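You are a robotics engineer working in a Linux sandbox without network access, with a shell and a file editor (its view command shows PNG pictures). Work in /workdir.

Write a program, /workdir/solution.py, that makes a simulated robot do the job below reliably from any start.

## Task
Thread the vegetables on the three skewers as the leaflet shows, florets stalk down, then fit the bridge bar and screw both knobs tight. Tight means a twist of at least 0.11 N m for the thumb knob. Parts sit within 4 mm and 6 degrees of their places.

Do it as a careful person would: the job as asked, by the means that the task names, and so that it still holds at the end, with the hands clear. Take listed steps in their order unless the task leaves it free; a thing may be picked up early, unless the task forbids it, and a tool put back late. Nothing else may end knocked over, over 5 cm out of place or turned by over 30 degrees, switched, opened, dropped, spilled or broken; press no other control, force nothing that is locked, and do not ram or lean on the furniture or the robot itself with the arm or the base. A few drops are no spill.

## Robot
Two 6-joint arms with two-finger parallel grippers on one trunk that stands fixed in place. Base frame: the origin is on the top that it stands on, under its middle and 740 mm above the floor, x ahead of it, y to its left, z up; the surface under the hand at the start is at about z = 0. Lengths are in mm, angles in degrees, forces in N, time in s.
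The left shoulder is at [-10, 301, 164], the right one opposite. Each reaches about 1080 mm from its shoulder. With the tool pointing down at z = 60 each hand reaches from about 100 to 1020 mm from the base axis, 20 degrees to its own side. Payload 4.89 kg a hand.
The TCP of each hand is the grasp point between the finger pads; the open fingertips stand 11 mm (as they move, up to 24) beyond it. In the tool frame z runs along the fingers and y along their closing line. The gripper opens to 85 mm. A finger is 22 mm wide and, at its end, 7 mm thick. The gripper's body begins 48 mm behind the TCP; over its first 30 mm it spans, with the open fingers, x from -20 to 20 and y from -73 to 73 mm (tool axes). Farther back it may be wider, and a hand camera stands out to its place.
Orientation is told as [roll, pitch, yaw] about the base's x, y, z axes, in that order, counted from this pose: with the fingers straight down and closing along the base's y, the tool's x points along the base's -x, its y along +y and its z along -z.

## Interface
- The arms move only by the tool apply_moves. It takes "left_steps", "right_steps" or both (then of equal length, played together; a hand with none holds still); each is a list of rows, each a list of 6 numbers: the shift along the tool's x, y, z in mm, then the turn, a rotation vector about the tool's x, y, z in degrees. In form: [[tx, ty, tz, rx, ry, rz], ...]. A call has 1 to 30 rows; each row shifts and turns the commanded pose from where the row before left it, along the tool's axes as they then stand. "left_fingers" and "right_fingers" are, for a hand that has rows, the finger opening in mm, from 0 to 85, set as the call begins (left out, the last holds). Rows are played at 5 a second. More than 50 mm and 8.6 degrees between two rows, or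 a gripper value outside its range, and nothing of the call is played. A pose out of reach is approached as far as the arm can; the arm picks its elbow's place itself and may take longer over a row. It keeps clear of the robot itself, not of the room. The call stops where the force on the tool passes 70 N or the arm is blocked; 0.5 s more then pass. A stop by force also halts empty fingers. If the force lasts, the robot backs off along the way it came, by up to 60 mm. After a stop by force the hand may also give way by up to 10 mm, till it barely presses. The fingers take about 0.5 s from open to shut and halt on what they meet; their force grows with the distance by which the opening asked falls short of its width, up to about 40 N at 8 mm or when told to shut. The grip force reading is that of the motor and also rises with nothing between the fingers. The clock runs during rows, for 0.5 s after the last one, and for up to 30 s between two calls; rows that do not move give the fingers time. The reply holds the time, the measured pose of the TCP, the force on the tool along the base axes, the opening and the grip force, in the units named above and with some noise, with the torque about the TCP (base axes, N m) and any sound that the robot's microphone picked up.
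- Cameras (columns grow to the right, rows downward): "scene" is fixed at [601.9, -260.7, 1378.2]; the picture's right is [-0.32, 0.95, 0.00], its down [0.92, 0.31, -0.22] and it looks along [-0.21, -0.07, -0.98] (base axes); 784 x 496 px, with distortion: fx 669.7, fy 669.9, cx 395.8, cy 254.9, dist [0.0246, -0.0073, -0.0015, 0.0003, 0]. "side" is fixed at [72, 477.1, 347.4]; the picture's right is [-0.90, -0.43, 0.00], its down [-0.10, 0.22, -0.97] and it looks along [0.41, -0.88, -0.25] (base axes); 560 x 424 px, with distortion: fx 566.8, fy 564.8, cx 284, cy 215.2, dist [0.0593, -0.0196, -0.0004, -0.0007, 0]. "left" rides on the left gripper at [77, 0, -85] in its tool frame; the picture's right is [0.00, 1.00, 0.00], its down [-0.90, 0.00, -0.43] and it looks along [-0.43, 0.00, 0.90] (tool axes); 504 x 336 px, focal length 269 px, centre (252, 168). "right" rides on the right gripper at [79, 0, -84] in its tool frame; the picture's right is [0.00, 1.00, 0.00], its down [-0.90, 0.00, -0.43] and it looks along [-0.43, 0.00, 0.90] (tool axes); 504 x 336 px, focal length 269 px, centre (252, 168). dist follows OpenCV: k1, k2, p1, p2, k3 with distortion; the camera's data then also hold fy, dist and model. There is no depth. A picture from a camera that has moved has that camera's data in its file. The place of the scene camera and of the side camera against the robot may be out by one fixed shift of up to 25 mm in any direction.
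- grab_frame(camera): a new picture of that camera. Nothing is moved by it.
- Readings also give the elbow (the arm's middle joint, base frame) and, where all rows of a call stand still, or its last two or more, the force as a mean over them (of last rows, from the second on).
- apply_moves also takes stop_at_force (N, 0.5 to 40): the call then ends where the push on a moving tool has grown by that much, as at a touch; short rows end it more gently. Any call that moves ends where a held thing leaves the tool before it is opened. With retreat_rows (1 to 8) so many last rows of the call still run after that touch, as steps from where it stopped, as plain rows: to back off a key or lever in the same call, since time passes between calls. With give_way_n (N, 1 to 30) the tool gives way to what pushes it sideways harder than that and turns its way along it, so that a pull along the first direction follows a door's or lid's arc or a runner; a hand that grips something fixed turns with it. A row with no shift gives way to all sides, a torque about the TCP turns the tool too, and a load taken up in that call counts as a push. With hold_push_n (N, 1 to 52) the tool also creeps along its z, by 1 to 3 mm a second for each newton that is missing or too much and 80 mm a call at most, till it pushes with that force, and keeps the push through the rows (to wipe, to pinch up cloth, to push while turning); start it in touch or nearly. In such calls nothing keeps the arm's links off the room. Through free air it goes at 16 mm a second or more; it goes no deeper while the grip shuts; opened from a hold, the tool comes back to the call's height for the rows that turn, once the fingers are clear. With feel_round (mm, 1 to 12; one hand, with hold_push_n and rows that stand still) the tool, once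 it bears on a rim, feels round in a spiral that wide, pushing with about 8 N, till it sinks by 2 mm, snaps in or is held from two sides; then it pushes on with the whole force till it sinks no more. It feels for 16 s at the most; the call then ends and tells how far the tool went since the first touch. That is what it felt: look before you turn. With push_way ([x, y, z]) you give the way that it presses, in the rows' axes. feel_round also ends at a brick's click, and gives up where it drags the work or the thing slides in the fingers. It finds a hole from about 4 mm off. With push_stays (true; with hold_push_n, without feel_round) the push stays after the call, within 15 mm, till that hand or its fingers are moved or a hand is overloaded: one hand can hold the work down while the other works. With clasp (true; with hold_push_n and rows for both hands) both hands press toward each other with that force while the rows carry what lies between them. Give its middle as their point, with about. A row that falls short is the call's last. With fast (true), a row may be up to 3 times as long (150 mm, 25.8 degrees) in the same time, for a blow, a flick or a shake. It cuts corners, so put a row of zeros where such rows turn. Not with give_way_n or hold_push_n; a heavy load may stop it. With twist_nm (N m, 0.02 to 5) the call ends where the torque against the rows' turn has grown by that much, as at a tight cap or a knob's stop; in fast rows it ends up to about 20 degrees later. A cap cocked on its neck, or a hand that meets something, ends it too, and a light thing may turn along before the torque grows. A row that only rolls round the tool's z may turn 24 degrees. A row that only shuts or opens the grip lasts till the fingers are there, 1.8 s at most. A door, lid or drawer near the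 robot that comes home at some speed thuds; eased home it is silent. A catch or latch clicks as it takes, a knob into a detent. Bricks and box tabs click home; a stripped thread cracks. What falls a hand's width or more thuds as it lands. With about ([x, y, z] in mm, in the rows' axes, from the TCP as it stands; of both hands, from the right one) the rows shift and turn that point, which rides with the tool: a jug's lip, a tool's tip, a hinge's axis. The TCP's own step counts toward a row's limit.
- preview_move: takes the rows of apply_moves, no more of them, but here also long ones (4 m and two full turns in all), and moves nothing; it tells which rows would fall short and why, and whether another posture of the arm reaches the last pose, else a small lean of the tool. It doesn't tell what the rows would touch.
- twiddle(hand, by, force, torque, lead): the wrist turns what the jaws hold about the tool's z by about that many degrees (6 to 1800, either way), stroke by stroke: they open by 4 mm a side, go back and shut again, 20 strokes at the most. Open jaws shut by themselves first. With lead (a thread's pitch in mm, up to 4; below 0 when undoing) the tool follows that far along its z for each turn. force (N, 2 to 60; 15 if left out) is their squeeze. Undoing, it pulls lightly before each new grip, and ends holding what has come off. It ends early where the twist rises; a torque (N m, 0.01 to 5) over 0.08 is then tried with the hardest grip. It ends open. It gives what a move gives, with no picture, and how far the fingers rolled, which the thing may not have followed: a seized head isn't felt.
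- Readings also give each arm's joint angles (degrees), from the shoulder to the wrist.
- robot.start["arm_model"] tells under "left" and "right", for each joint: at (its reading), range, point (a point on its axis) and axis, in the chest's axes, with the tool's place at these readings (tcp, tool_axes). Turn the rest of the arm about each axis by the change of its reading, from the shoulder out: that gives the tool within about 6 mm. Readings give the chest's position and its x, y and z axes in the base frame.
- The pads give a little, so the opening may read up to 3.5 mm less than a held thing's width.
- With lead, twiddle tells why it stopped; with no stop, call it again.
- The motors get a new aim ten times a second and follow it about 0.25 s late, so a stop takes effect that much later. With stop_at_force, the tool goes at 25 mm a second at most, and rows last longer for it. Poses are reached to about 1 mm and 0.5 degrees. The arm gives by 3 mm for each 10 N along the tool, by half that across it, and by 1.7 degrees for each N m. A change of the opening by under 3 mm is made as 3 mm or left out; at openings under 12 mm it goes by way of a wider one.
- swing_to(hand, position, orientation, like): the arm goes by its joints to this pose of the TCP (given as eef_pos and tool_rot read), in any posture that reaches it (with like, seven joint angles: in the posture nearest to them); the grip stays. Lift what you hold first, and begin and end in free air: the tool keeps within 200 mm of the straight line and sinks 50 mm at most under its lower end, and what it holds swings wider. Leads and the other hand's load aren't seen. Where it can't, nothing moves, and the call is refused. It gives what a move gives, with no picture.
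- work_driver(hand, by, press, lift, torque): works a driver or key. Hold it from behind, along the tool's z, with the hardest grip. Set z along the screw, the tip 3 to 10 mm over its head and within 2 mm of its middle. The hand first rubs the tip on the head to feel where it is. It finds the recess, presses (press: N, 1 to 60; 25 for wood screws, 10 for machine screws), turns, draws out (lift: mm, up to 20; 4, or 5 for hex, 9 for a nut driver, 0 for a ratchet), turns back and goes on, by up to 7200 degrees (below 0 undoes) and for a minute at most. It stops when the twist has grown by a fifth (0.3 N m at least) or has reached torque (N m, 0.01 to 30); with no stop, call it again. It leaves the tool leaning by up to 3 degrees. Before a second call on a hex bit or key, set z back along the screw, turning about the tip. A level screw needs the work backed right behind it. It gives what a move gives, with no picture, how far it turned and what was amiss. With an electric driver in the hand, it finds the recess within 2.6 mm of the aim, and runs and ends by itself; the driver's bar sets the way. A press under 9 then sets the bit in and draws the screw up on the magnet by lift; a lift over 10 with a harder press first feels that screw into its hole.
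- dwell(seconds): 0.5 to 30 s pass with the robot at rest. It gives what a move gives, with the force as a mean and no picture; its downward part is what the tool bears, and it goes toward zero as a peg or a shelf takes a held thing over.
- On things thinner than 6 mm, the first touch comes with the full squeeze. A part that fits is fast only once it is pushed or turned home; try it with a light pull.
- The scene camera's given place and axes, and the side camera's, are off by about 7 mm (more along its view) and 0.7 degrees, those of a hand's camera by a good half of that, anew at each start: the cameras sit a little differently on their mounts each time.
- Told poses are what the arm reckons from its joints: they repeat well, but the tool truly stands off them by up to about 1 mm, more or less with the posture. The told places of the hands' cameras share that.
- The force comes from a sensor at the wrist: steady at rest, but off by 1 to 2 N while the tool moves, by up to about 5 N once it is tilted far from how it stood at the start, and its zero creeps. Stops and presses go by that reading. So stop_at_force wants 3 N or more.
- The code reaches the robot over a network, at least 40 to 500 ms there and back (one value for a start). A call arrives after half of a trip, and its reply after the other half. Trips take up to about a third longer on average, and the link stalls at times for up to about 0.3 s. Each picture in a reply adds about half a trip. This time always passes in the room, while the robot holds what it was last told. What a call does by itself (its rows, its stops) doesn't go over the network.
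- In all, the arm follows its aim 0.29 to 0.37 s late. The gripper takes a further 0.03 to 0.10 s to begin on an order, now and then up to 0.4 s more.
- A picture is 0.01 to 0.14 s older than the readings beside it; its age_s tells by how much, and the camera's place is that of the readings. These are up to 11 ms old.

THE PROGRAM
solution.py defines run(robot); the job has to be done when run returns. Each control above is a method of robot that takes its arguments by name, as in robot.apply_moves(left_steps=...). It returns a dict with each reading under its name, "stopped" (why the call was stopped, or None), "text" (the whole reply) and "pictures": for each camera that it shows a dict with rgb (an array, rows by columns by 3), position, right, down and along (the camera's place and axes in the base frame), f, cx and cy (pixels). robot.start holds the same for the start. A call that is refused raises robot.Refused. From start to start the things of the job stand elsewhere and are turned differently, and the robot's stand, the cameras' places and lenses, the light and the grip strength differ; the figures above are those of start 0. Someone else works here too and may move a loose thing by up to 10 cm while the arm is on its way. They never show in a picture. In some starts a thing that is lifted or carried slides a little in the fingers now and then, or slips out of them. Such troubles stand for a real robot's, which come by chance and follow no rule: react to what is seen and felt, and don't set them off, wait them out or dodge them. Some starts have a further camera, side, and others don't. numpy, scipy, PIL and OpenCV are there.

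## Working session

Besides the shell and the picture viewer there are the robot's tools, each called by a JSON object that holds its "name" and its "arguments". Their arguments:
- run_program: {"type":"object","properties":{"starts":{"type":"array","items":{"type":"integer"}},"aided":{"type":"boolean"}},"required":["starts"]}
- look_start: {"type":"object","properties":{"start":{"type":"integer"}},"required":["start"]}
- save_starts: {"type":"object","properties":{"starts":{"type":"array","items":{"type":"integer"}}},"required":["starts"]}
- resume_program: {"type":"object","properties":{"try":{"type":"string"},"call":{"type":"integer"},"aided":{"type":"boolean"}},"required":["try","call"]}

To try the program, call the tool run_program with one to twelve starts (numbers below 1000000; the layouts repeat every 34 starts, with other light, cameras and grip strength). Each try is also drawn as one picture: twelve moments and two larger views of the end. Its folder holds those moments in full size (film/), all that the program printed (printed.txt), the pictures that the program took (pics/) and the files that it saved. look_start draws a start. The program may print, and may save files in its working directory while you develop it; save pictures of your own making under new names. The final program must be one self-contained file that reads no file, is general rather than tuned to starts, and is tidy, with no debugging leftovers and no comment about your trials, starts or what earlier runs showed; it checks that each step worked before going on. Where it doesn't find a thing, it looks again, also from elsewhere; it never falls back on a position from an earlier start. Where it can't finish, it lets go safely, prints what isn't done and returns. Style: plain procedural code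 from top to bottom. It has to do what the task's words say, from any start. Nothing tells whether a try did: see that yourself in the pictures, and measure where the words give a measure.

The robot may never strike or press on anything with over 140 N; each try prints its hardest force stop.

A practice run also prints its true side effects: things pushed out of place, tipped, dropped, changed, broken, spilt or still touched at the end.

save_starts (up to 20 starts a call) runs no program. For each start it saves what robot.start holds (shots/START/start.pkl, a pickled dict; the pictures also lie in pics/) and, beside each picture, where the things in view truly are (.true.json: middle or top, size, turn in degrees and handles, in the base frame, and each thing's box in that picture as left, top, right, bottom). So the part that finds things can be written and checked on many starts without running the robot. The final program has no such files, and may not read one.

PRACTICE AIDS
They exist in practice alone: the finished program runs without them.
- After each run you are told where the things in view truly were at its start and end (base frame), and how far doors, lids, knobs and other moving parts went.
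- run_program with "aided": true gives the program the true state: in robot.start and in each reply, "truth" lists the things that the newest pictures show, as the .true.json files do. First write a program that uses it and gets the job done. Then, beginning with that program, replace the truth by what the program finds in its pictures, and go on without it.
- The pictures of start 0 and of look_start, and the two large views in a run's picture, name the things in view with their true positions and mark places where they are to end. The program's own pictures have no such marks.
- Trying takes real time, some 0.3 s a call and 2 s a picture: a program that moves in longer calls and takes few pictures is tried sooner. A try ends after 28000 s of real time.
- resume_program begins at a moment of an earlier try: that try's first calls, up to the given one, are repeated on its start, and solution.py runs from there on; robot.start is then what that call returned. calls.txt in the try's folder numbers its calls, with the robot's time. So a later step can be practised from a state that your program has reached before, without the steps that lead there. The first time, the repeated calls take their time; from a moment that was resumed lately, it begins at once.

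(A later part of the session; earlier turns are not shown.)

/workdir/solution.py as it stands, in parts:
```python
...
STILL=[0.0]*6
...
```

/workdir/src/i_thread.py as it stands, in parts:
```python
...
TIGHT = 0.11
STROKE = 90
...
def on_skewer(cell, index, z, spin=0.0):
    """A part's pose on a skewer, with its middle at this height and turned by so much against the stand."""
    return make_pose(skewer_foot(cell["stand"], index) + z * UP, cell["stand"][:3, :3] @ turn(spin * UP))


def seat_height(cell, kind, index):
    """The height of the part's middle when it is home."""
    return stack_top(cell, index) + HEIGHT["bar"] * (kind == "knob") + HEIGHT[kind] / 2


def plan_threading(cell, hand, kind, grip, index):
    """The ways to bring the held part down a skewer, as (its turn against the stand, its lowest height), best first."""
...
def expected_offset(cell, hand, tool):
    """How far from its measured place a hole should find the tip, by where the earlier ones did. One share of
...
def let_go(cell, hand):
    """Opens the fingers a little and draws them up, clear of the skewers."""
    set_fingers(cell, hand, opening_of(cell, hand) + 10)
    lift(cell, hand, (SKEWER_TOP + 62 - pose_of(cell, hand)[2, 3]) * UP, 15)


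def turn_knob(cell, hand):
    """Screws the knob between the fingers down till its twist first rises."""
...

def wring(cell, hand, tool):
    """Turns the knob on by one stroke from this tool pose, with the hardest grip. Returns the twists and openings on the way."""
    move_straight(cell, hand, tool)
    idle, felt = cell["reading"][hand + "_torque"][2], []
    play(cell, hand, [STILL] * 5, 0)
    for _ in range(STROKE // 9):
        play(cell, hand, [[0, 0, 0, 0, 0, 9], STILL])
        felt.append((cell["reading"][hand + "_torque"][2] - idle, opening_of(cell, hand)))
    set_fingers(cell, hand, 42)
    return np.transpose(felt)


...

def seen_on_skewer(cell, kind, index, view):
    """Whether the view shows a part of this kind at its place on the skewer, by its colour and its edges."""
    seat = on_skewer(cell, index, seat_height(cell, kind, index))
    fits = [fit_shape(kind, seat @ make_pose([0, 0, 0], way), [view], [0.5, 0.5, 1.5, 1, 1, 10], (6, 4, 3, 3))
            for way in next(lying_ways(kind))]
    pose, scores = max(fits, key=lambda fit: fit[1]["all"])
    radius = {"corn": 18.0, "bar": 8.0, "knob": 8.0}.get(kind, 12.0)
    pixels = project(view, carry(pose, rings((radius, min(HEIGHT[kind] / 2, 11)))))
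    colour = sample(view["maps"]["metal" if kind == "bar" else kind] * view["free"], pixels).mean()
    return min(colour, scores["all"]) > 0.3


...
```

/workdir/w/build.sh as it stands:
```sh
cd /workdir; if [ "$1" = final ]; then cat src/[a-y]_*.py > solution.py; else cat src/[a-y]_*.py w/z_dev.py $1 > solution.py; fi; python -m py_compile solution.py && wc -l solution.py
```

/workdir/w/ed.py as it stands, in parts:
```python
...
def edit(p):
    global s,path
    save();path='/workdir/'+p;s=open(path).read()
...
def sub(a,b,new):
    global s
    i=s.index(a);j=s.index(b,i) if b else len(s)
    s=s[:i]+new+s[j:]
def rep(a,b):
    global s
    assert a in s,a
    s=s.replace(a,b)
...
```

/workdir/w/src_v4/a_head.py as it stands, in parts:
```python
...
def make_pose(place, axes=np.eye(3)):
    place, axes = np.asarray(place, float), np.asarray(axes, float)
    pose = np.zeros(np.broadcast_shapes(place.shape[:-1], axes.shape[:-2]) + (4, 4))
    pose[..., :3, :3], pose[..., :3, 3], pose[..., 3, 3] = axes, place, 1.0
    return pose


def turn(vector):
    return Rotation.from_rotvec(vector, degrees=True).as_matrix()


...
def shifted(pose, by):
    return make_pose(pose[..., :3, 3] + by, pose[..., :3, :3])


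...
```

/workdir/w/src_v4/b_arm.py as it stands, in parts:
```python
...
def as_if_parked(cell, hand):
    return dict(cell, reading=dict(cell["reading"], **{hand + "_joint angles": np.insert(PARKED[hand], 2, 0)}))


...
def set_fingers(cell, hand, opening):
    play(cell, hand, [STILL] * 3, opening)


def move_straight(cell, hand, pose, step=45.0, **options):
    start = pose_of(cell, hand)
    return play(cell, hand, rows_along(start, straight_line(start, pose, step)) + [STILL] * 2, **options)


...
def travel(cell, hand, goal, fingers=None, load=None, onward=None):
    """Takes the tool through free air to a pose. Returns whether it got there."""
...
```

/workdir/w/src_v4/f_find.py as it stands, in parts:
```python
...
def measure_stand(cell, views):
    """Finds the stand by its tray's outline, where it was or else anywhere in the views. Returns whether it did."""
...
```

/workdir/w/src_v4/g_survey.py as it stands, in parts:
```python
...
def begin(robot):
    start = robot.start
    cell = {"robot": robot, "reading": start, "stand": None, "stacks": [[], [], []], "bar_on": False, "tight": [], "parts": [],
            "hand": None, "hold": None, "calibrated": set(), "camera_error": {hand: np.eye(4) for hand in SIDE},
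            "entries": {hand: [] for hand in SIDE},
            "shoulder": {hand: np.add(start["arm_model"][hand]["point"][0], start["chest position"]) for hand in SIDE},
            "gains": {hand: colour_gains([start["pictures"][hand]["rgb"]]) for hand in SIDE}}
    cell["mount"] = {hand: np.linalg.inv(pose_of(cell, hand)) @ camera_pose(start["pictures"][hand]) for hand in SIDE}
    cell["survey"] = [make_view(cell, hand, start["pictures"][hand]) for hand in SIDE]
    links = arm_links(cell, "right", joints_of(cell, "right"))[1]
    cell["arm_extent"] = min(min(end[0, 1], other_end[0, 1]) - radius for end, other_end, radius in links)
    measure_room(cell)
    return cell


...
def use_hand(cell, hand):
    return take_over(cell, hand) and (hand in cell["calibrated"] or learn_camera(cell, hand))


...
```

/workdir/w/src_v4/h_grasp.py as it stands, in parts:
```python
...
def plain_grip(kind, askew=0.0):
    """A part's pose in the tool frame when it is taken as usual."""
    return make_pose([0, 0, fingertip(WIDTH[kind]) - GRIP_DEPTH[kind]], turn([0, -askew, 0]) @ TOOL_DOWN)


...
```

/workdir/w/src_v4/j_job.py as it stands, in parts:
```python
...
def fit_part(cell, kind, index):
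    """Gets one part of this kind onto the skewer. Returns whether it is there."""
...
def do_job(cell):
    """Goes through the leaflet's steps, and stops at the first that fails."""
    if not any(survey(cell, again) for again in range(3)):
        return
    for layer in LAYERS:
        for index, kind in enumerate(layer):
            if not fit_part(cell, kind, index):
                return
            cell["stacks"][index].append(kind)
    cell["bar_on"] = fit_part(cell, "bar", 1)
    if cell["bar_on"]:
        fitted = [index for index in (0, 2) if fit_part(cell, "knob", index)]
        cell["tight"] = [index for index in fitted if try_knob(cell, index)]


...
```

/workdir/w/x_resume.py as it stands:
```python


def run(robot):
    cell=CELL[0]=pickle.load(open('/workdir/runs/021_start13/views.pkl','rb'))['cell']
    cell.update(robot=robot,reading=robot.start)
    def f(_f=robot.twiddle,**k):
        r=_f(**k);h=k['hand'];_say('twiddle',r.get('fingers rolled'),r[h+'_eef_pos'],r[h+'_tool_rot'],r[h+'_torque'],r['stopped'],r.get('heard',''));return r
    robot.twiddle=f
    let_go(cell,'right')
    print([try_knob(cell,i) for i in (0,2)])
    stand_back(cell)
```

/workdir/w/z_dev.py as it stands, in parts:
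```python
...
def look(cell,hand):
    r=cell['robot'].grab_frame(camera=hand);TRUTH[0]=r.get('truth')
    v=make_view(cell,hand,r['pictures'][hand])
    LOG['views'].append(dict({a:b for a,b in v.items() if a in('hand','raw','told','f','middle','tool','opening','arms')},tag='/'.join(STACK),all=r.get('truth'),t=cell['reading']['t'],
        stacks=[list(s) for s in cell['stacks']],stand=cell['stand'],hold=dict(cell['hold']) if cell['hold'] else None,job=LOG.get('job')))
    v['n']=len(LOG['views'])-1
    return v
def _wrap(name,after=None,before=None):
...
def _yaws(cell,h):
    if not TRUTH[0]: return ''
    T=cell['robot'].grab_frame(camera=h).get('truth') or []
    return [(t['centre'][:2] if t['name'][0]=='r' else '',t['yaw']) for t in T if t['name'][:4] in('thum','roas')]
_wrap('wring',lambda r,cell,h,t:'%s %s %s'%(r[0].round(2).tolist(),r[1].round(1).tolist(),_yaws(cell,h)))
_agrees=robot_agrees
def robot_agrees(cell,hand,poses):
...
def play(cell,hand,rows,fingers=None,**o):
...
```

```bash
cd /workdir; cat > w/e1.py <<'EOF'
from ed import *
edit('src/i_thread.py')
sub('def wring','def seen_on_skewer','''def twists(cell, hand, step, count):
    """Rolls the tool in small steps, and returns the twist against it after each. Ends early once that stays high."""
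    felt = []
    while len(felt) < count and (len(felt) < 7 or np.mean(felt[-6:]) < 2.5 * TIGHT):
        play(cell, hand, [[0, 0, 0, 0, 0, step]])
        felt.append(cell["reading"][hand + "_torque"][2] * np.sign(step))
    return np.array(felt)


def feels_tight(cell, hand):
    """Rocks the knob a little back and forth. Returns whether it bears well over the twist asked for, both ways."""
    back, forth = [np.median(twists(cell, hand, step, 7)[2:]) for step in (-0.5, 0.75)]
    return back > 1.3 * TIGHT and (back + forth) / 2 > 1.7 * TIGHT


def tighten(cell, hand, tool, least):
    """Turns the knob on, in at least so many strokes, till it feels tight. Returns the number of strokes, or None."""
    for strokes in range(9):
        move_straight(cell, hand, make_pose(tool[:3, 3], turn(STROKE / 2 * UP) @ tool[:3, :3]))
        play(cell, hand, [STILL] * 5, 0)
        tight = strokes >= least and feels_tight(cell, hand)
        runs_free = not tight and twists(cell, hand, 4, STROKE // 4).max() < 0.6 * TIGHT
        set_fingers(cell, hand, 42)
        if tight:
            return strokes
        if runs_free:
            turn_knob(cell, hand)
    return None


def try_knob(cell, index, least):
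    """Takes hold of a knob on its skewer and tightens it. Returns the number of strokes that took, or None."""
    grip, z = plain_grip("knob"), seat_height(cell, "knob", index)
    for hand in (cell["hand"], OTHER[cell["hand"]]):
        spins = [spin for spin, _ in plan_threading(as_if_parked(cell, OTHER[hand]), hand, "knob", grip, index)]
        spins = [spin for spin in spins if all((spin + more) % 360 in spins for more in range(-STROKE // 2, STROKE // 2 + 1, 15))]
        for spin in spins[:9:3]:
            above = on_skewer(cell, index, z + 50, spin) @ np.linalg.inv(grip)
            if use_hand(cell, hand) and travel(cell, hand, above, 45) and measure_stand(cell, [look(cell, hand)]):
                tool = on_skewer(cell, index, z + 0.5, spin) @ np.linalg.inv(grip)
                tool = shifted(tool, np.r_[expected_offset(cell, hand, tool), 0])
                blocked = move_straight(cell, hand, shifted(tool, 30 * UP)) or move_straight(cell, hand, tool, 4, stop_at_force=5)
                strokes = None if blocked else tighten(cell, hand, tool, least)
                let_go(cell, hand)
                if not blocked:
                    return strokes
    return None


def tighten_knobs(cell, indices):
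    """The stacks settle under the bar, and tightening one knob eases the other. So the knobs are taken in turn
    till one that needs no further stroke follows one that was left tight."""
    for visit, index in enumerate(indices * 4):
        strokes = try_knob(cell, index, int(visit < len(indices)))
        cell["tight"] = (cell["tight"] - {index} if strokes in (None, 0) else set()) | (set() if strokes is None else {index})
        if cell["tight"] == set(indices):
            return


''')
rep('''        cell["tight"] = (cell["tight"] - {index} if strokes in (None, 0) else set()) | (set() if strokes is None else {index})
''','''        if strokes is None:
            cell["tight"].discard(index)
        else:
            cell["tight"] = {index} if strokes else cell["tight"] | {index}
''')
edit('src/j_job.py')
rep('''        fitted = [index for index in (0, 2) if fit_part(cell, "knob", index)]
        cell["tight"] = [index for index in fitted if try_knob(cell, index)]
''','''        tighten_knobs(cell, [index for index in (0, 2) if fit_part(cell, "knob", index)])
''')
edit('src/g_survey.py')
rep('"tight": [],','"tight": set(),')
edit('w/z_dev.py')
sub("_wrap('wring'","_agrees=","_wrap('twists',lambda r,cell,h,st,n:'%s %s %s'%(st,' '.join('%.2f'%x for x in r),_yaws(cell,h) if st>0 else ''))\n")
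edit('w/x_resume.py')
rep("print([try_knob(cell,i) for i in (0,2)])","cell['tight']=set();tighten_knobs(cell,[0,2]);print(cell['tight'])")
EOF
cd w; python e1.py; cd ..; sh w/build.sh w/x_resume.py
```

```text
1738 solution.py
```

{"name": "resume_program", "arguments": {"try": "021_start13", "call": 626, "aided": true}}

```text
start 13: the program ran to its end; ended at 1916 s after 205 calls; force stops 0; side effects: none; picture: runs/029_start13/film.png
truly, at the start (base frame, mm): roasting stand middle [368.0, -540.0, 62.0], turned -90.0 degrees; corn cob round middle [184.0, -210.0, 17.0], turned 146.0 degrees; pepper square middle [147.0, -608.0, 6.0], turned 156.0 degrees; courgette round middle [223.0, -358.0, 18.0], turned -135.0 degrees; cored floret middle [389.0, -762.0, 24.0], turned -84.0 degrees; courgette round middle [218.0, -290.0, 18.0], turned -122.0 degrees; cored floret middle [100.0, -779.0, 16.0], turned -80.0 degrees; corn cob round middle [527.0, -260.0, 11.0], turned 2.0 degrees; pepper square middle [269.0, -567.0, 6.0], turned 19.0 degrees; pepper square middle [222.0, -662.0, 6.0], turned 12.0 degrees; courgette round middle [469.0, -413.0, 10.0], turned -66.0 degrees; cored floret middle [489.0, -810.0, 24.0], turned 147.0 degrees; corn cob round middle [327.0, -379.0, 16.0], turned -176.0 degrees; bridge bar middle [468.0, -565.0, 5.0], turned -87.0 degrees; thumb knob middle [231.0, -488.0, 9.0], turned -54.0 degrees; thumb knob middle [210.0, -789.0, 9.0], turned 179.0 degrees
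truly, at the end (base frame, mm): roasting stand middle [368.0, -534.0, 62.0], turned -90.0 degrees; corn cob round middle [368.0, -601.0, 91.0], turned 63.0 degrees; pepper square middle [368.0, -468.0, 44.0], turned -90.0 degrees; courgette round middle [369.0, -601.0, 38.0], turned -24.0 degrees; cored floret middle [368.0, -533.0, 52.0], turned 10.0 degrees; courgette round middle [367.0, -468.0, 60.0], turned -177.0 degrees; cored floret middle [368.0, -469.0, 86.0], turned -166.0 degrees; corn cob round middle [369.0, -535.0, 79.0], turned 105.0 degrees; pepper square middle [369.0, -601.0, 22.0], turned 92.0 degrees; pepper square middle [369.0, -535.0, 96.0], turned 1.0 degrees; courgette round middle [369.0, -534.0, 26.0], turned -139.0 degrees; cored floret middle [370.0, -600.0, 64.0], turned -79.0 degrees; corn cob round middle [368.0, -468.0, 27.0], turned 62.0 degrees; bridge bar middle [369.0, -534.0, 107.0], turned -90.0 degrees; thumb knob middle [369.0, -600.0, 120.0], turned -35.0 degrees; thumb knob middle [368.0, -468.0, 120.0], turned -177.0 degrees
{0, 2}
```

```bash
cd /workdir; cut -c1-260 runs/029_start13/log.txt
```

```text
1619   46   measure_stand [0.95][ 369.5 -535.1   -0. ] tilt 0.0 yaw -89.9 err [1.5 1.9 0. ] true tilt 0 yaw -90.0 v0
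1638  108   twists 4 -0.01 0.25 0.42 0.38 0.29 0.43 0.26 [([368.0, -537.0], -90.0), ('', -23.0), ('', -162.0)]
1655  173   twists -0.5 -0.02 0.20 0.11 0.24 0.10 0.13 0.08 
1664  223   twists 0.75 0.22 0.06 0.15 0.31 0.14 0.08 0.27 [([369.0, -537.0], -90.0), ('', -23.0), ('', -162.0)]
1674  274   twists 4 0.05 0.37 0.35 0.38 0.38 0.47 0.07 [([368.0, -536.0], -90.0), ('', -23.0), ('', -174.0)]
1690  335   twists -0.5 0.25 0.29 -0.03 0.14 0.04 0.43 0.38 
1699  383   twists 0.75 0.12 0.05 0.25 0.04 0.12 -0.09 0.05 [([368.0, -536.0], -90.0), ('', -23.0), ('', -173.0)]
1709  431   twists 4 0.17 0.31 0.24 0.24 0.41 0.36 0.36 [([368.0, -536.0], -90.0), ('', -23.0), ('', -178.0)]
1726  492   twists -0.5 0.06 0.04 0.30 0.10 -0.07 0.13 0.17 
1735  540   twists 0.75 0.19 0.30 0.27 0.27 0.22 0.16 0.24 [([368.0, -536.0], -90.0), ('', -23.0), ('', -176.0)]
1745  588   twists 4 0.21 0.22 0.23 0.27 0.37 0.36 0.37 [([368.0, -536.0], -90.0), ('', -23.0), ('', -177.0)]
1761  648   twists -0.5 0.02 0.20 0.06 0.28 0.04 0.20 -0.05 
1771  694   twists 0.75 0.15 0.23 0.17 0.29 0.14 0.16 0.16 [([368.0, -536.0], -90.0), ('', -23.0), ('', -177.0)]
1780  741   twists 4 0.18 0.18 0.15 0.28 0.35 0.34 0.41 [([368.0, -536.0], -90.0), ('', -23.0), ('', -178.0)]
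1797  803   twists -0.5 0.18 0.30 0.19 0.24 0.23 0.12 0.14 
1807  858   twists 0.75 -0.03 0.24 0.00 0.28 0.23 0.33 0.23 [([368.0, -535.0], -90.0), ('', -23.0), ('', -178.0)]
1815  867  try_knob 5
1818  869   measure_stand [0.95][ 368.9 -532.6   -0. ] tilt 0.0 yaw -90.1 err [0.9 2.4 0. ] true tilt 0 yaw -90.0 v1
1838  934   twists 4 0.32 0.31 0.31 0.38 0.43 0.46 0.47 [([368.0, -535.0], -90.0), ('', -37.0), ('', -178.0)]
1855  996   twists -0.5 0.28 0.22 0.26 0.24 0.31 0.37 0.28 
1864 1044   twists 0.75 -0.18 0.16 0.23 0.16 0.16 0.15 0.20 [([369.0, -534.0], -90.0), ('', -35.0), ('', -177.0)]
1870 1052  try_knob 1
1874 1054   measure_stand [0.95][ 369.9 -532.2   -0. ] tilt 0.0 yaw -89.5 err [0.9 1.8 0. ] true tilt 0 yaw -90.0 v2
1894 1112   twists -0.5 0.14 0.20 0.28 0.16 0.01 0.25 0.21 
1903 1161   twists 0.75 0.11 0.27 0.17 0.14 0.16 0.23 0.30 [([368.0, -534.0], -90.0), ('', -35.0), ('', -177.0)]
1910 1169  try_knob 0
```

```bash
cd /workdir && ls && ls src w runs && wc -l src/*.py && cat w/build.sh && cat w/z_dev.py
```

```text
__pycache__
pics
runs
shots
solution.py
src
start0
w
runs:
003_start12
004_start12
005_start0
006_start20
006_start3
006_start6
007_start12
008_start12
009_start6
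010_start12
011_start12
012_start12
013_start12
014_start12
015_start10
015_start17
015_start30
016_start13
016_start30
017_start30
018_start30
019_start15
019_start2
019_start22
019_start24
019_start32
019_start7
020_start14
020_start3
020_start30
020_start5
021_start13
021_start2
022_start12
022_start2
023_start2
024_start13
025_start13
026_start13
027_start13
027_start2
028_start13
029_start13

src:
a_head.py
b_arm.py
c_view.py
d_calib.py
e_fit.py
f_find.py
g_survey.py
h_grasp.py
i_thread.py
j_job.py

w:
a.png
b.png
build.sh
c.png
cal_006_start20.pkl
cal_006_start3.pkl
cal_006_start6.pkl
cam.py
d.png
dev_base.py
dev_data.py
dev_grip.py
dev_phys.py
ds.py
e1.py
ed.py
kin0.py
lib0.py
mont.py
o1.txt
o2.txt
plan2.txt
prev2.pkl
prev3.pkl
src_v1
src_v2
src_v3
src_v4
stat.py
t1.py
t2.py
t3.py
t_cal.py
t_cal2.py
t_det.py
t_exam.py
t_plan.py
t_plan2.py
t_tray.py
truth.py
x_data.py
x_hard.py
x_near.py
x_prev.py
x_resume.py
x_torque.py
x_torque2.py
z_dev.py
   85 src/a_head.py
  323 src/b_arm.py
  170 src/c_view.py
   62 src/d_calib.py
  112 src/e_fit.py
  186 src/f_find.py
   87 src/g_survey.py
  273 src/h_grasp.py
  248 src/i_thread.py
   91 src/j_job.py
 1637 total
cd /workdir; if [ "$1" = final ]; then cat src/[a-y]_*.py > solution.py; else cat src/[a-y]_*.py w/z_dev.py $1 > solution.py; fi; python -m py_compile solution.py && wc -l solution.py


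# ======== DEV LOGGING (not part of the final program)
import pickle,time,functools
np.set_printoptions(precision=1,suppress=True,linewidth=200)
T0=time.time();LOG=dict(views=[],truth=None,notes=[]);STACK=[];CELL=[None];TRUTH=[None]
KIND={'corn':'corn','pepp':'pepper','cour':'courgette','core':'floret','thum':'knob','brid':'bar','roas':'stand'}
def _near(kind,p):
    c=[t for t in TRUTH[0] or [] if KIND.get(t['name'][:4])==kind]
    if not c: return ''
    t=min(c,key=lambda t:np.linalg.norm(np.array(t['centre'])-p));e=np.array(p)-t['centre']
    return ' err %s true tilt %s yaw %s'%(e,t['tilt'],t['yaw'])
_LF=open('log.txt','w')
def _say(*a): print('%4d %4d'%(CELL[0]['reading']['t'],time.time()-T0),' '*len(STACK),*a,flush=True,file=_LF)
def look(cell,hand):
    r=cell['robot'].grab_frame(camera=hand);TRUTH[0]=r.get('truth')
    v=make_view(cell,hand,r['pictures'][hand])
    LOG['views'].append(dict({a:b for a,b in v.items() if a in('hand','raw','told','f','middle','tool','opening','arms')},tag='/'.join(STACK),all=r.get('truth'),t=cell['reading']['t'],
        stacks=[list(s) for s in cell['stacks']],stand=cell['stand'],hold=dict(cell['hold']) if cell['hold'] else None,job=LOG.get('job')))
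    v['n']=len(LOG['views'])-1
    return v
def _wrap(name,after=None,before=None):
    f=globals()[name]
    def g(*a,**k):
        if before: before(*a,**k)
        STACK.append(name)
        try: r=f(*a,**k)
        finally: STACK.pop()
        if after:
            s=after(r,*a,**k)
            if s: _say(name,s)
        return r
    globals()[name]=g
def _p(P): return '%s tilt %.1f yaw %.1f'%(P[:3,3],tilt(P),heading(P))
def _g(G): return '%s askew %.1f'%(G[:3,3],np.degrees(np.arctan2(-G[0,2],-G[2,2])))
def _rd(cell,h): r=cell['reading'];return 'w %s %sN F %s'%(r[h+'_gripper_width'],r[h+'_grip_force'],r[h+'_wrist_force'])
_wrap('survey',lambda r,cell,*a:'%s wall %s leaflets %s parts %s'%(r,cell['side_wall'],np.array(cell['leaflets']).round().tolist(),{k:sum(p['kind']==k for p in cell['parts']) for k in HEIGHT}))
_wrap('learn_camera',lambda r,cell,h:'%s %s %s %s'%(h,r,cell['camera_error'][h][:3,3],turn_between(np.eye(3),cell['camera_error'][h][:3,:3]).round(2).tolist()))
_wrap('fit_stand',lambda r,*a:LOG.setdefault('sc',[]).append(round(r[1],2)))
_wrap('measure_stand',lambda r,cell,v:str(LOG.pop('sc'))+('%s'%_p(cell['stand'])+_near('stand',cell['stand'][:3,3]+62*UP) if r else 'FAILED')+' v%s'%v[-1].get('n'))
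_wrap('measure_part',lambda r,kind,rough,v:'%s %s score %.2f v%s'%(kind,_p(r[0]),r[1],[x.get('n') for x in v])+_near(kind,r[0][:3,3]))
_wrap('fit_part',lambda r,cell,kind,i:'' if r else 'FAILED',lambda cell,kind,i:(LOG.update(job=(kind,i)),_say('=== %s on %d'%(kind,i))))
_wrap('take',lambda r,cell,h,part,i,v:'%s %s %s'%(h,'ok '+_g(cell['hold']['grip']) if r else 'FAILED %s'%_p(part['pose']),_rd(cell,h)))
_wrap('examine',lambda r,cell,h,part:'' if r else 'NOT THERE %s'%part['pose'][:3,3])
_wrap('drag',lambda r,cell,h,part:'%s to %s'%(h,part['pose'][:3,3]))
_wrap('slide_seen',lambda r,cell,v:'%.1f of %d v%s'%(r,sum(len(e[0]) for e in cell['hold']['edges']),v['n'])+_near(cell['hold']['kind'],(v['tool']@cell['hold']['grip'])[:3,3]))
_wrap('enter',lambda r,cell,i,spin,lo,pr:'%s spin %s aim %s %s'%(r,spin,LOG.pop('exp',''),' '.join(LOG.pop('pecks',[]))))
_wrap('seen_on_skewer',lambda r,cell,kind,i,v:'%s v%s'%(r,v.get('n'))+_near(kind,on_skewer(cell,i,seat_height(cell,kind,i))[:3,3]))
_wrap('put_down',lambda r,cell:'%s'%pose_of(cell,cell['hand'])[:3,3])
_wrap('look_round',lambda r,cell,kind,p:'%s'%[(q['pose'][:2,3].round().tolist(),round(float(q['score']),2),len(q['hands failed'])) for q in sorted(cell['parts'],key=lambda q:doubt(cell,q['pose'],q['score'])) if q['kind']==kind][:3])
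_wrap('sight_skewer',lambda r,*a:'' if r else 'FAILED');_wrap('try_knob',lambda r,*a:'%s'%r);_wrap('shows_threaded');_wrap('peck');_wrap('expected_offset',lambda r,*a:LOG.update(exp=r));_wrap('slide_down')
def _yaws(cell,h):
    if not TRUTH[0]: return ''
    T=cell['robot'].grab_frame(camera=h).get('truth') or []
    return [(t['centre'][:2] if t['name'][0]=='r' else '',t['yaw']) for t in T if t['name'][:4] in('thum','roas')]
_wrap('twists',lambda r,cell,h,st,n:'%s %s %s'%(st,' '.join('%.2f'%x for x in r),_yaws(cell,h) if st>0 else ''))
_agrees=robot_agrees
def robot_agrees(cell,hand,poses):
    r=_agrees(cell,hand,poses)
    if not r: _say('refused',STACK[-1:],hand,poses[-1][:3,3])
    return r
_play=play
def play(cell,hand,rows,fingers=None,**o):
    if STACK and STACK[-1]=='peck': d0=((pose_of(cell,hand)@cell['hold']['grip'])[:3,3]-skewer_foot(cell['stand'],LOG['job'][1]))@cell['stand'][:3,:3]
    r=_play(cell,hand,rows,fingers,**o)
    if STACK and STACK[-1]=='peck' and o.get('stop_at_force')==3.2:
        P=pose_of(cell,hand)@cell['hold']['grip'];i=LOG['job'][1];d=(P[:3,3]-skewer_foot(cell['stand'],i))
        LOG.setdefault('pecks',[]).append('(%.1f,%.1f)%.1f'%(d[0],d[1],SKEWER_TOP+HEIGHT[cell['hold']['kind']]/2-d[2]))
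    elif STACK and STACK[-1]=='slide_down':
        if r: _say('down to',(pose_of(cell,hand)@cell['hold']['grip'])[:3,3],_rd(cell,hand),(r or '')[:60])
    elif r: _say('STOP',STACK[-1:],pose_of(cell,hand)[:3,3],_rd(cell,hand),r[:140])
    x=[(a,b) for a,b in cell['reading'].items() if not a.startswith(('left','right','chest','stopped')) and a not in('text','truth','pictures','t','head pan, tilt')]
    if x: _say('EXTRA',STACK[-1:],x)
    return r
_begin=begin
def begin(robot):
    cell=CELL[0]=_begin(robot);LOG['truth']=robot.start.get('truth')
    for v in cell['survey']: LOG['views'].append(dict({a:b for a,b in v.items() if a in('hand','raw','told','f','middle','tool','opening','arms')},tag='start'))
    def f(_f=robot.twiddle,**k):
        r=_f(**k);h=k['hand'];_say('twiddle',r.get('fingers rolled'),r[h+'_eef_pos'],r[h+'_torque'],r['stopped'],r.get('heard',''));return r
    robot.twiddle=f
    return cell
_run=run
def run(robot):
    t0=time.time()
    try: _run(robot)
    finally:
        c=CELL[0];LOG['cell']={k:c[k] for k in c if k not in('robot','survey','chart')};LOG['cell']['reading']={k:v for k,v in c['reading'].items() if k not in('pictures',)}
        pickle.dump(LOG,open('views.pkl','wb'));print('real %d s cpu %d s'%(time.time()-t0,time.process_time()))
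        
```

```bash
cd /workdir && cat src/a_head.py src/b_arm.py
```

```text
"""Thread the vegetables on the three skewers, fit the bridge bar and screw both knobs tight.

Lengths are in mm, angles in degrees. A pose is a 4 x 4 matrix in the base frame. A part's own
frame lies in its middle, with z along its hole.
"""
import itertools

import cv2
import numpy as np
from scipy import ndimage, optimize
from scipy.sparse import csgraph
from scipy.spatial.transform import Rotation

UP = np.array([0.0, 0.0, 1.0])
TOOL_DOWN = np.diag([-1.0, 1.0, -1.0])

# The leaflet's steps 2 to 5, each from the reader's left to the right.
LAYERS = [("corn", "courgette", "pepper"),
          ("pepper", "floret", "courgette"),
          ("courgette", "corn", "floret"),
          ("floret", "pepper", "corn")]

SKEWERS = ("left", "middle", "right")

HEIGHT = {"corn": 22.0, "courgette": 20.0, "pepper": 12.0, "floret": 32.0, "knob": 17.0, "bar": 10.0}
WIDTH = {"corn": 43.0, "courgette": 40.0, "pepper": 36.0, "floret": 41.0, "knob": 27.0, "bar": 22.0}
BAR_LENGTH = 164.0
SKEWER_PITCH = 66.0
SKEWER_TOP = 124.0
COLLAR_TOP = 16.0
BOARD_TOP = 8.0
TRAY_FLOOR = 4.0


# ---------------------------------------------------------------- poses

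def unit(v):
    return v / np.maximum(np.linalg.norm(v, axis=-1, keepdims=True), 1e-9)


def make_pose(place, axes=np.eye(3)):
    place, axes = np.asarray(place, float), np.asarray(axes, float)
    pose = np.zeros(np.broadcast_shapes(place.shape[:-1], axes.shape[:-2]) + (4, 4))
    pose[..., :3, :3], pose[..., :3, 3], pose[..., 3, 3] = axes, place, 1.0
    return pose


def turn(vector):
    return Rotation.from_rotvec(vector, degrees=True).as_matrix()


def turn_between(axes, other):
    return Rotation.from_matrix(axes.T @ other).as_rotvec(degrees=True)


def shifted(pose, by):
    return make_pose(pose[..., :3, 3] + by, pose[..., :3, :3])


def carry(pose, points):
    return points @ np.swapaxes(pose[..., :3, :3], -1, -2) + pose[..., None, :3, 3]


def tool_axes(roll, pitch, yaw):
    return Rotation.from_euler("xyz", [roll, pitch, yaw], degrees=True).as_matrix() @ TOOL_DOWN


def distance(pose, other):
    """How far apart two poses are, seen from above."""
    return np.linalg.norm(pose[:2, 3] - other[:2, 3])


def alike(pose, other):
    """Whether two poses are turned nearly the same way."""
    return np.trace(pose[:3, :3].T @ other[:3, :3]) > 2.95


def heading(pose):
    return np.degrees(np.arctan2(pose[1, 0], pose[0, 0]))


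def tilt(pose):
    return np.degrees(np.arccos(np.clip(pose[..., 2, 2], -1, 1)))


# ---------------------------------------------------------------- the arms and what they must keep clear of

SIDE = {"left": -1, "right": 1}
OTHER = {"left": "right", "right": "left"}
UPPER_ARM, FOREARM, WRIST_OFFSET, WRIST_LINK, TOOL_LENGTH = 425.0, 392.0, 134.0, 100.0, 242.0
JOINT_LOW = np.array([-165.0, -90.0, 16.0, -60.0, 22.0, -171.0])
JOINT_HIGH = np.array([165.0, 108.0, 161.0, 265.0, 158.0, 171.0])
JOINT_SWEEP = np.array([10.0, 10.0, 8.0, 5.0, 4.0, 1.5])
PARKED = {"left": np.array([-15.0, -15.0, 95.0, 80.0, 90.0, 0.0]),
          "right": np.array([75.0, 0.0, 40.0, 40.0, 90.0, 0.0])}
PALM = -48.0
HAND_MARGINS = (0.0, 8.0, 29.0, 4.0, 4.0, 4.0)
ARM_FOOT = (100.0, 70.0)
MAST = [((0, 0, 0), (0, 0, 90), 50), ((65, 0, 112), (-115, 0, 112), 40), ((5, 0, 115), (-250, 0, 1050), 30)]


def fingertip(opening):
    """How far the fingertips stand beyond the TCP."""
    return np.sqrt(57.5 ** 2 - (opening / 2 - 5.5) ** 2) - 33.0


def arm_links(cell, hand, joints):
    """The tool's poses, and the links as (end, end, radius), for rows of joint angles."""
    q, side = np.radians(np.atleast_2d(joints)), SIDE[hand]
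    swing = side * q[:, 0]
    ahead = np.stack([np.cos(swing), np.sin(swing), 0 * swing], 1)
    across = side * np.cross(UP, ahead)
    pitch = q[:, 1] + q[:, 2] - q[:, 3]
    upper, fore, link = [np.sin(a)[:, None] * ahead + np.cos(a)[:, None] * UP
                         for a in (q[:, 1], q[:, 1] + q[:, 2], pitch + np.pi / 2)]
    shoulder = cell["shoulder"][hand] + 0 * ahead
    elbow = shoulder + UPPER_ARM * upper
    wrist1 = elbow + FOREARM * fore
    wrist2 = wrist1 + WRIST_OFFSET * across
    wrist3 = wrist2 + WRIST_LINK * link
    bend = np.stack([pitch, -side * (q[:, 4] - np.pi / 2), -side * q[:, 5]], 1)
    axes = (Rotation.from_rotvec(swing[:, None] * UP) * Rotation.from_euler("YXZ", bend)).as_matrix() @ TOOL_DOWN
    along = axes[:, :, 2]
    links = [(shoulder - 130 * UP, shoulder + 30 * UP, 64), (shoulder, shoulder + 168 * across, 64),
             (shoulder + 138 * across, elbow + 138 * across, 54), (elbow + 168 * across, elbow + 10 * across, 64),
             (elbow + 7 * across, wrist1 + 7 * across, 43), (wrist1 - 28 * across, wrist2, 43),
             (wrist2 - 33 * link, wrist3, 43), (wrist3 - 33 * along, wrist3 + 125 * along, 42)]
    return make_pose(wrist3 + TOOL_LENGTH * along, axes), links


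def solve_joints(cell, hand, poses):
    """Joint angles for these tool poses, and which of the poses are in reach."""
    poses, side = np.reshape(poses, (-1, 4, 4)), SIDE[hand]
    wrist = poses[:, :3, 3] - TOOL_LENGTH * poses[:, :3, 2] - cell["shoulder"][hand]
    out = np.sqrt(np.maximum(wrist[:, 0] ** 2 + wrist[:, 1] ** 2 - WRIST_OFFSET ** 2, 0))
    swing = np.arctan2(wrist[:, 1], wrist[:, 0]) - side * np.arctan2(WRIST_OFFSET, out)
    m = Rotation.from_rotvec(-swing[:, None] * UP).as_matrix() @ poses[:, :3, :3] @ TOOL_DOWN
    pitch = np.arctan2(m[:, 0, 2], m[:, 2, 2])
    r, z = out - WRIST_LINK * np.cos(pitch), wrist[:, 2] + WRIST_LINK * np.sin(pitch)
    elbow = np.arccos(np.clip((r * r + z * z - UPPER_ARM ** 2 - FOREARM ** 2) / (2 * UPPER_ARM * FOREARM), -1, 1))
    lift = np.arctan2(r, z) - np.arctan2(FOREARM * np.sin(elbow), UPPER_ARM + FOREARM * np.cos(elbow))
    q = np.degrees(np.stack([side * swing, lift, elbow, lift + elbow - pitch,
                             np.pi / 2 + side * np.arcsin(np.clip(m[:, 1, 2], -1, 1)),
                             -side * np.arctan2(m[:, 1, 0], m[:, 1, 1])], 1))
    return q, (out > 70) & np.all((q >= JOINT_LOW) & (q <= JOINT_HIGH), axis=1)


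def hand_balls(opening):
    """Balls (x, y, z, radius) in the tool frame that cover the gripper; the fingers' come first."""
    y, tip = opening / 2, fingertip(opening)
    balls = [(x, s * (y + 6), tip - back, 6.5) for s in (-1, 1) for x in (-5, 5) for back in (6.5, 17, 28)]
    for s in (-1, 1):
        balls += [(0, s * (y + 9), tip - 44, 15), (0, s * (y + 22), tip - 52, 14), (0, s * 55, -82, 17),
                  (0, s * (y + 77) / 2, (tip - 134) / 2, 15), (0, s * (y + 20) / 2, (tip - 128) / 2, 21),
                  (0, s * 20, -76, 27), (-42, s * 9, -92, 18), (-42, s * 9, -112, 18)]
    return np.array(balls + [(81, 0, -99, 23), (52, 0, -114, 14)], float)


def load_balls(kind, grip):
    """Balls in the tool frame that cover a held part."""
    if kind == "bar":
        middles, radius = [(x, 0, 0) for x in np.linspace(-72, 72, 9)], 13.0
    else:
        radius = min(HEIGHT[kind], 20.0) / 2 + 1
        ring = WIDTH[kind] / 2 - radius + 2
        middles = [(ring * np.cos(a), ring * np.sin(a), z) for a in np.arange(8) * np.pi / 4
                   for z in {radius - 1 - HEIGHT[kind] / 2, HEIGHT[kind] / 2 - radius + 1}]
    return np.c_[carry(grip, np.array(middles, float)), np.full(len(middles), radius)]


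def rod_distance(points, end, other_end):
    along = np.asarray(other_end, float) - end
    offset = points - end
    share = np.clip(np.sum(offset * along, -1) / np.maximum(np.sum(along * along, -1), 1e-9), 0, 1)
    return np.linalg.norm(offset - share[..., None] * along, axis=-1)


def skewer_foot(stand, index):
    return carry(stand, np.array([[(index - 1) * SKEWER_PITCH, 0.0, 0.0]]))[0]


def stack_top(cell, index):
    return COLLAR_TOP + sum(HEIGHT[kind] for kind in cell["stacks"][index])


def room_distance(cell, points):
    """Distance from the walls, from the standing leaflets and from the mast."""
    x, y, z = np.moveaxis(points, -1, 0)
    gap = np.minimum(cell["far_wall"] - x, y - cell["side_wall"])
    for front, low, high in cell["leaflets"]:
        beside = np.maximum(low - y, y - high)
        before = np.maximum((front - x) * 0.89 + z * 0.45, np.maximum(z - 270, front - x))
        under = np.minimum(np.minimum(-before - 10, z - 6), beside + 45)
        gap = np.minimum(gap, np.hypot(np.maximum(np.maximum(before, under), 0), np.maximum(beside, 0)))
    for end, other_end, radius in MAST:
        gap = np.minimum(gap, rod_distance(points, np.array(end), other_end) - radius)
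    return gap


def stand_distance(cell, points, spare=None):
    """Distance from the stand and from what is threaded on it, but for the skewer that is worked on."""
    if cell["stand"] is None:
        return np.full(points.shape[:-1], np.inf)
    x, y, z = np.moveaxis((points - cell["stand"][:3, 3]) @ cell["stand"][:3, :3], -1, 0)
    outside = np.maximum(abs(x) - 101, abs(y) - 46)
    gap = np.hypot(outside, np.maximum(z - 10, 0)) - 4
    gap = np.where(outside < 0, np.minimum(gap, z - TRAY_FLOOR), gap)
    for index, stack in enumerate(cell["stacks"]):
        if index != spare:
            off = np.hypot(x - (index - 1) * SKEWER_PITCH, y)
            skewer = (14.0, SKEWER_TOP + 8) if cell["bar_on"] else (3.5, SKEWER_TOP)
            for radius, height in (skewer, (23.0 if stack else 12.0, stack_top(cell, index))):
                gap = np.minimum(gap, np.hypot(np.maximum(off - radius, 0), np.maximum(z - height, 0)))
    return gap


def clearance(cell, hand, joints, opening, load=None, spare=None, floor=0.0):
    """For each row of joint angles, the least room that is left beyond the usual margins."""
    pose, links = arm_links(cell, hand, joints)
    balls = hand_balls(opening) if load is None else np.vstack([hand_balls(opening), load])
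    points, radii = [carry(pose, balls[:, :3])], [balls[:, 3]]
    for (end, other_end, radius), count in zip(links[:0:-1], (6, 5, 6, 10, 5, 10, 4)):
        points.append(end[:, None] + np.linspace(0, 1, count)[:, None] * (other_end - end)[:, None])
        radii.append(np.full(count, radius + 5.0))
    points, radii = np.concatenate(points, 1), np.concatenate(radii)
    gap = np.minimum(room_distance(cell, points) - 6, stand_distance(cell, points, spare) - 2)
    gap = np.minimum(gap, points[..., 2] - floor)
    other_pose, other_links = arm_links(cell, OTHER[hand], joints_of(cell, OTHER[hand]))
    hand_rod = (other_pose[:, :3, 3] - 30 * other_pose[:, :3, 2], other_pose[:, :3, 3] - 90 * other_pose[:, :3, 2], 95)
    is_hand = np.arange(len(radii)) < len(balls)
    for (end, other_end, radius), margin in itertools.zip_longest(other_links + [hand_rod], HAND_MARGINS, fillvalue=4.0):
        gap = np.minimum(gap, rod_distance(points, end[0], other_end[0]) - radius - 7 - margin * is_hand)
    own = [(slice(len(balls)), link, margin) for link, margin in zip(links, HAND_MARGINS)]
    own += [(slice(len(balls), len(balls) + 11), link, 4.0) for link in links[:3]]
    for some, (end, other_end, radius), margin in own + [(slice(len(balls) + 11, len(balls) + 27), links[0], 16.0)]:
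        gap[:, some] = np.minimum(gap[:, some], rod_distance(points[:, some], end[:, None], other_end[:, None]) - radius - margin)
    for shoulder in cell["shoulder"].values():
        off = np.linalg.norm(points[..., :2] - shoulder[:2], axis=-1)
        gap = np.minimum(gap, np.hypot(np.maximum(off - ARM_FOOT[0], 0), np.maximum(points[..., 2] - ARM_FOOT[1], 0)))
    return np.min(gap - radii, axis=1)


def joint_line(start, end, step=12.0):
    count = max(1, int(np.ceil(np.linalg.norm((end - start) * JOINT_SWEEP) / step)))
    return start + np.linspace(0, 1, count + 1)[:, None] * (end - start)


def find_path(cell, hand, goal, opening, load=None):
    """Postures that lead from where the arm is to the goal through free air, or None."""
    start = joints_of(cell, hand)
    ends = np.array([start, goal])
    end_room = clearance(cell, hand, ends, opening, load, floor=50.0)

    def free(a, b):
        line = joint_line(a, b)
        away = np.linalg.norm((line[:, None] - ends) * JOINT_SWEEP, axis=2)
        wanted = np.minimum(14.0, np.min(end_room - 1.5 + 0.04 * away, axis=1))
        wrist = arm_links(cell, hand, line)[1][7][0] - cell["shoulder"][hand]
        if np.any(np.hypot(wrist[:, 0], wrist[:, 1]) < 1.1 * WRIST_OFFSET):
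            return False
        return bool(np.all(clearance(cell, hand, line, opening, load, floor=50.0) >= wanted))

    if free(start, goal):
        return [start, goal]
    dice = np.random.default_rng(0)
    poses = arm_links(cell, hand, ends)[0]
    raised, reached = solve_joints(cell, hand, [shifted(poses, [-back, 0, up]) for up in (40, 90, 160) for back in (0, 60)])
    nodes = np.vstack([ends, raised[reached]])
    blocked = set()
    for spread in (0.3, 0.7, 1.2, 1.8):
        extra = start + dice.random((300, 6)) * (goal - start) + spread * dice.normal(size=(300, 6)) * [25, 25, 25, 25, 15, 30]
        extra[:, 3] = extra[:, 1] + extra[:, 2] - spread * dice.normal(size=300) * 20
        extra = extra[np.all((extra > JOINT_LOW) & (extra < JOINT_HIGH), axis=1)]
        nodes = np.vstack([nodes, extra[clearance(cell, hand, extra, opening, load, floor=50.0) > 17][:40]])
        cost = np.linalg.norm((nodes[:, None] - nodes) * JOINT_SWEEP, axis=2) + 60
        checked = set()
        for _ in range(400):
            for a, b in blocked:
                cost[a, b] = cost[b, a] = 0
            before = csgraph.dijkstra(cost, indices=1, return_predecessors=True)[1]
            if before[0] < 0:
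                break
            chain = [0]
            while chain[-1] != 1:
                chain.append(before[chain[-1]])
            for edge in zip(chain, chain[1:]):
                if edge not in checked and not free(nodes[edge[0]], nodes[edge[1]]):
                    blocked.add(edge)
                    break
                checked.add(edge)
            else:
                return list(nodes[chain])
    return None


def straight_line(start, end, step=45.0):
    spin = turn_between(start[:3, :3], end[:3, :3])
    shift = end[:3, 3] - start[:3, 3]
    count = max(1, int(np.ceil(max(np.linalg.norm(shift) / step, np.linalg.norm(spin) / 8.5))))
    share = np.arange(1, count + 1)[:, None] / count
    return make_pose(start[:3, 3] + share * shift, start[:3, :3] @ turn(share * spin))


# ---------------------------------------------------------------- moving

STILL = [0.0] * 6


def joints_of(cell, hand):
    return np.delete(cell["reading"][hand + "_joint angles"], 2).astype(float)


def as_if_parked(cell, hand):
    return dict(cell, reading=dict(cell["reading"], **{hand + "_joint angles": np.insert(PARKED[hand], 2, 0)}))


def feasible(cell, hand, poses, opening, load=None, spare=None, floor=0.0):
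    """The room that is left at each of these tool poses; far below 0 where one is out of reach."""
    joints, reached = solve_joints(cell, hand, poses)
    room = np.full(len(joints), -999.0)
    if reached.any():
        room[reached] = clearance(cell, hand, joints[reached], opening, load, spare, floor)
    return room.reshape(np.shape(poses)[:-2])


def pose_of(cell, hand):
    return make_pose(cell["reading"][hand + "_eef_pos"], tool_axes(*cell["reading"][hand + "_tool_rot"]))


def opening_of(cell, hand):
    return cell["reading"][hand + "_gripper_width"]


def rows_along(start, poses):
    steps = np.linalg.inv(np.concatenate([[start], poses[:-1]])) @ poses
    return np.c_[steps[:, :3, 3], Rotation.from_matrix(steps[:, :3, :3]).as_rotvec(degrees=True)].tolist()


def play(cell, hand, rows, fingers=None, **options):
    """Plays the rows. Returns why they were stopped, or None."""
    if fingers is not None:
        options[hand + "_fingers"] = float(np.clip(fingers, 0, 85))
    for first in range(0, len(rows), 30):
        try:
            cell["reading"] = cell["robot"].apply_moves(**{hand + "_steps": rows[first:first + 30]}, **options)
        except cell["robot"].Refused as refusal:
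            return str(refusal)
        if cell["reading"]["stopped"]:
            break
    return cell["reading"]["stopped"]


def set_fingers(cell, hand, opening):
    play(cell, hand, [STILL] * 3, opening)


def move_straight(cell, hand, pose, step=45.0, **options):
    start = pose_of(cell, hand)
    return play(cell, hand, rows_along(start, straight_line(start, pose, step)) + [STILL] * 2, **options)


def lift(cell, hand, by, step=20.0):
    return move_straight(cell, hand, shifted(pose_of(cell, hand), by), step)


def path_poses(cell, hand, path):
    """The tool's poses along a chain of postures, each at most a row's length from the last."""
    fine = arm_links(cell, hand, np.vstack([joint_line(a, b, 1.5) for a, b in zip(path, path[1:])]))[0]
    steps = np.array(rows_along(fine[0], fine))
    length = np.cumsum(np.maximum(np.linalg.norm(steps[:, :3], axis=1) / 44, np.linalg.norm(steps[:, 3:], axis=1) / 7.4))
    marks = np.linspace(0, length[-1], max(1, int(np.ceil(length[-1]))) + 1)[1:]
    poses = [pose_of(cell, hand)]
    for pose in fine[np.minimum(np.searchsorted(length, marks), len(fine) - 1)]:
        poses += list(straight_line(poses[-1], pose, 49.0))
    return np.array(poses[1:])


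def robot_agrees(cell, hand, poses):
    """Asks the robot whether it can go through these poses without meeting itself."""
    keep = np.unique(np.linspace(0, len(poses) - 1, min(len(poses), 30)).round().astype(int))
    try:
        reply = cell["robot"].preview_move(**{hand + "_steps": rows_along(pose_of(cell, hand), poses[keep])})
    except cell["robot"].Refused:
        return True
    return "fall short" not in reply["text"]


def travel(cell, hand, goal, fingers=None, load=None, onward=None):
    """Takes the tool through free air to a pose. Returns whether it got there."""
    if fingers is not None and fingers < opening_of(cell, hand) - 10:
        set_fingers(cell, hand, fingers)
    joints, reached = solve_joints(cell, hand, goal)
    path = find_path(cell, hand, joints[0], max(opening_of(cell, hand), fingers or 0), load) if reached[0] else None
    if path is None:
        return False
    poses = path_poses(cell, hand, path)
    if not robot_agrees(cell, hand, poses if onward is None else np.concatenate([poses, onward])):
        return False
    stopped = play(cell, hand, rows_along(pose_of(cell, hand), poses) + [STILL] * 2, fingers)
    return not stopped and np.linalg.norm(pose_of(cell, hand)[:3, 3] - goal[:3, 3]) < 8


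def park(cell, hand):
    if np.abs(joints_of(cell, hand) - PARKED[hand]).max() < 4:
        return True
    return travel(cell, hand, arm_links(cell, hand, PARKED[hand])[0][0])
```

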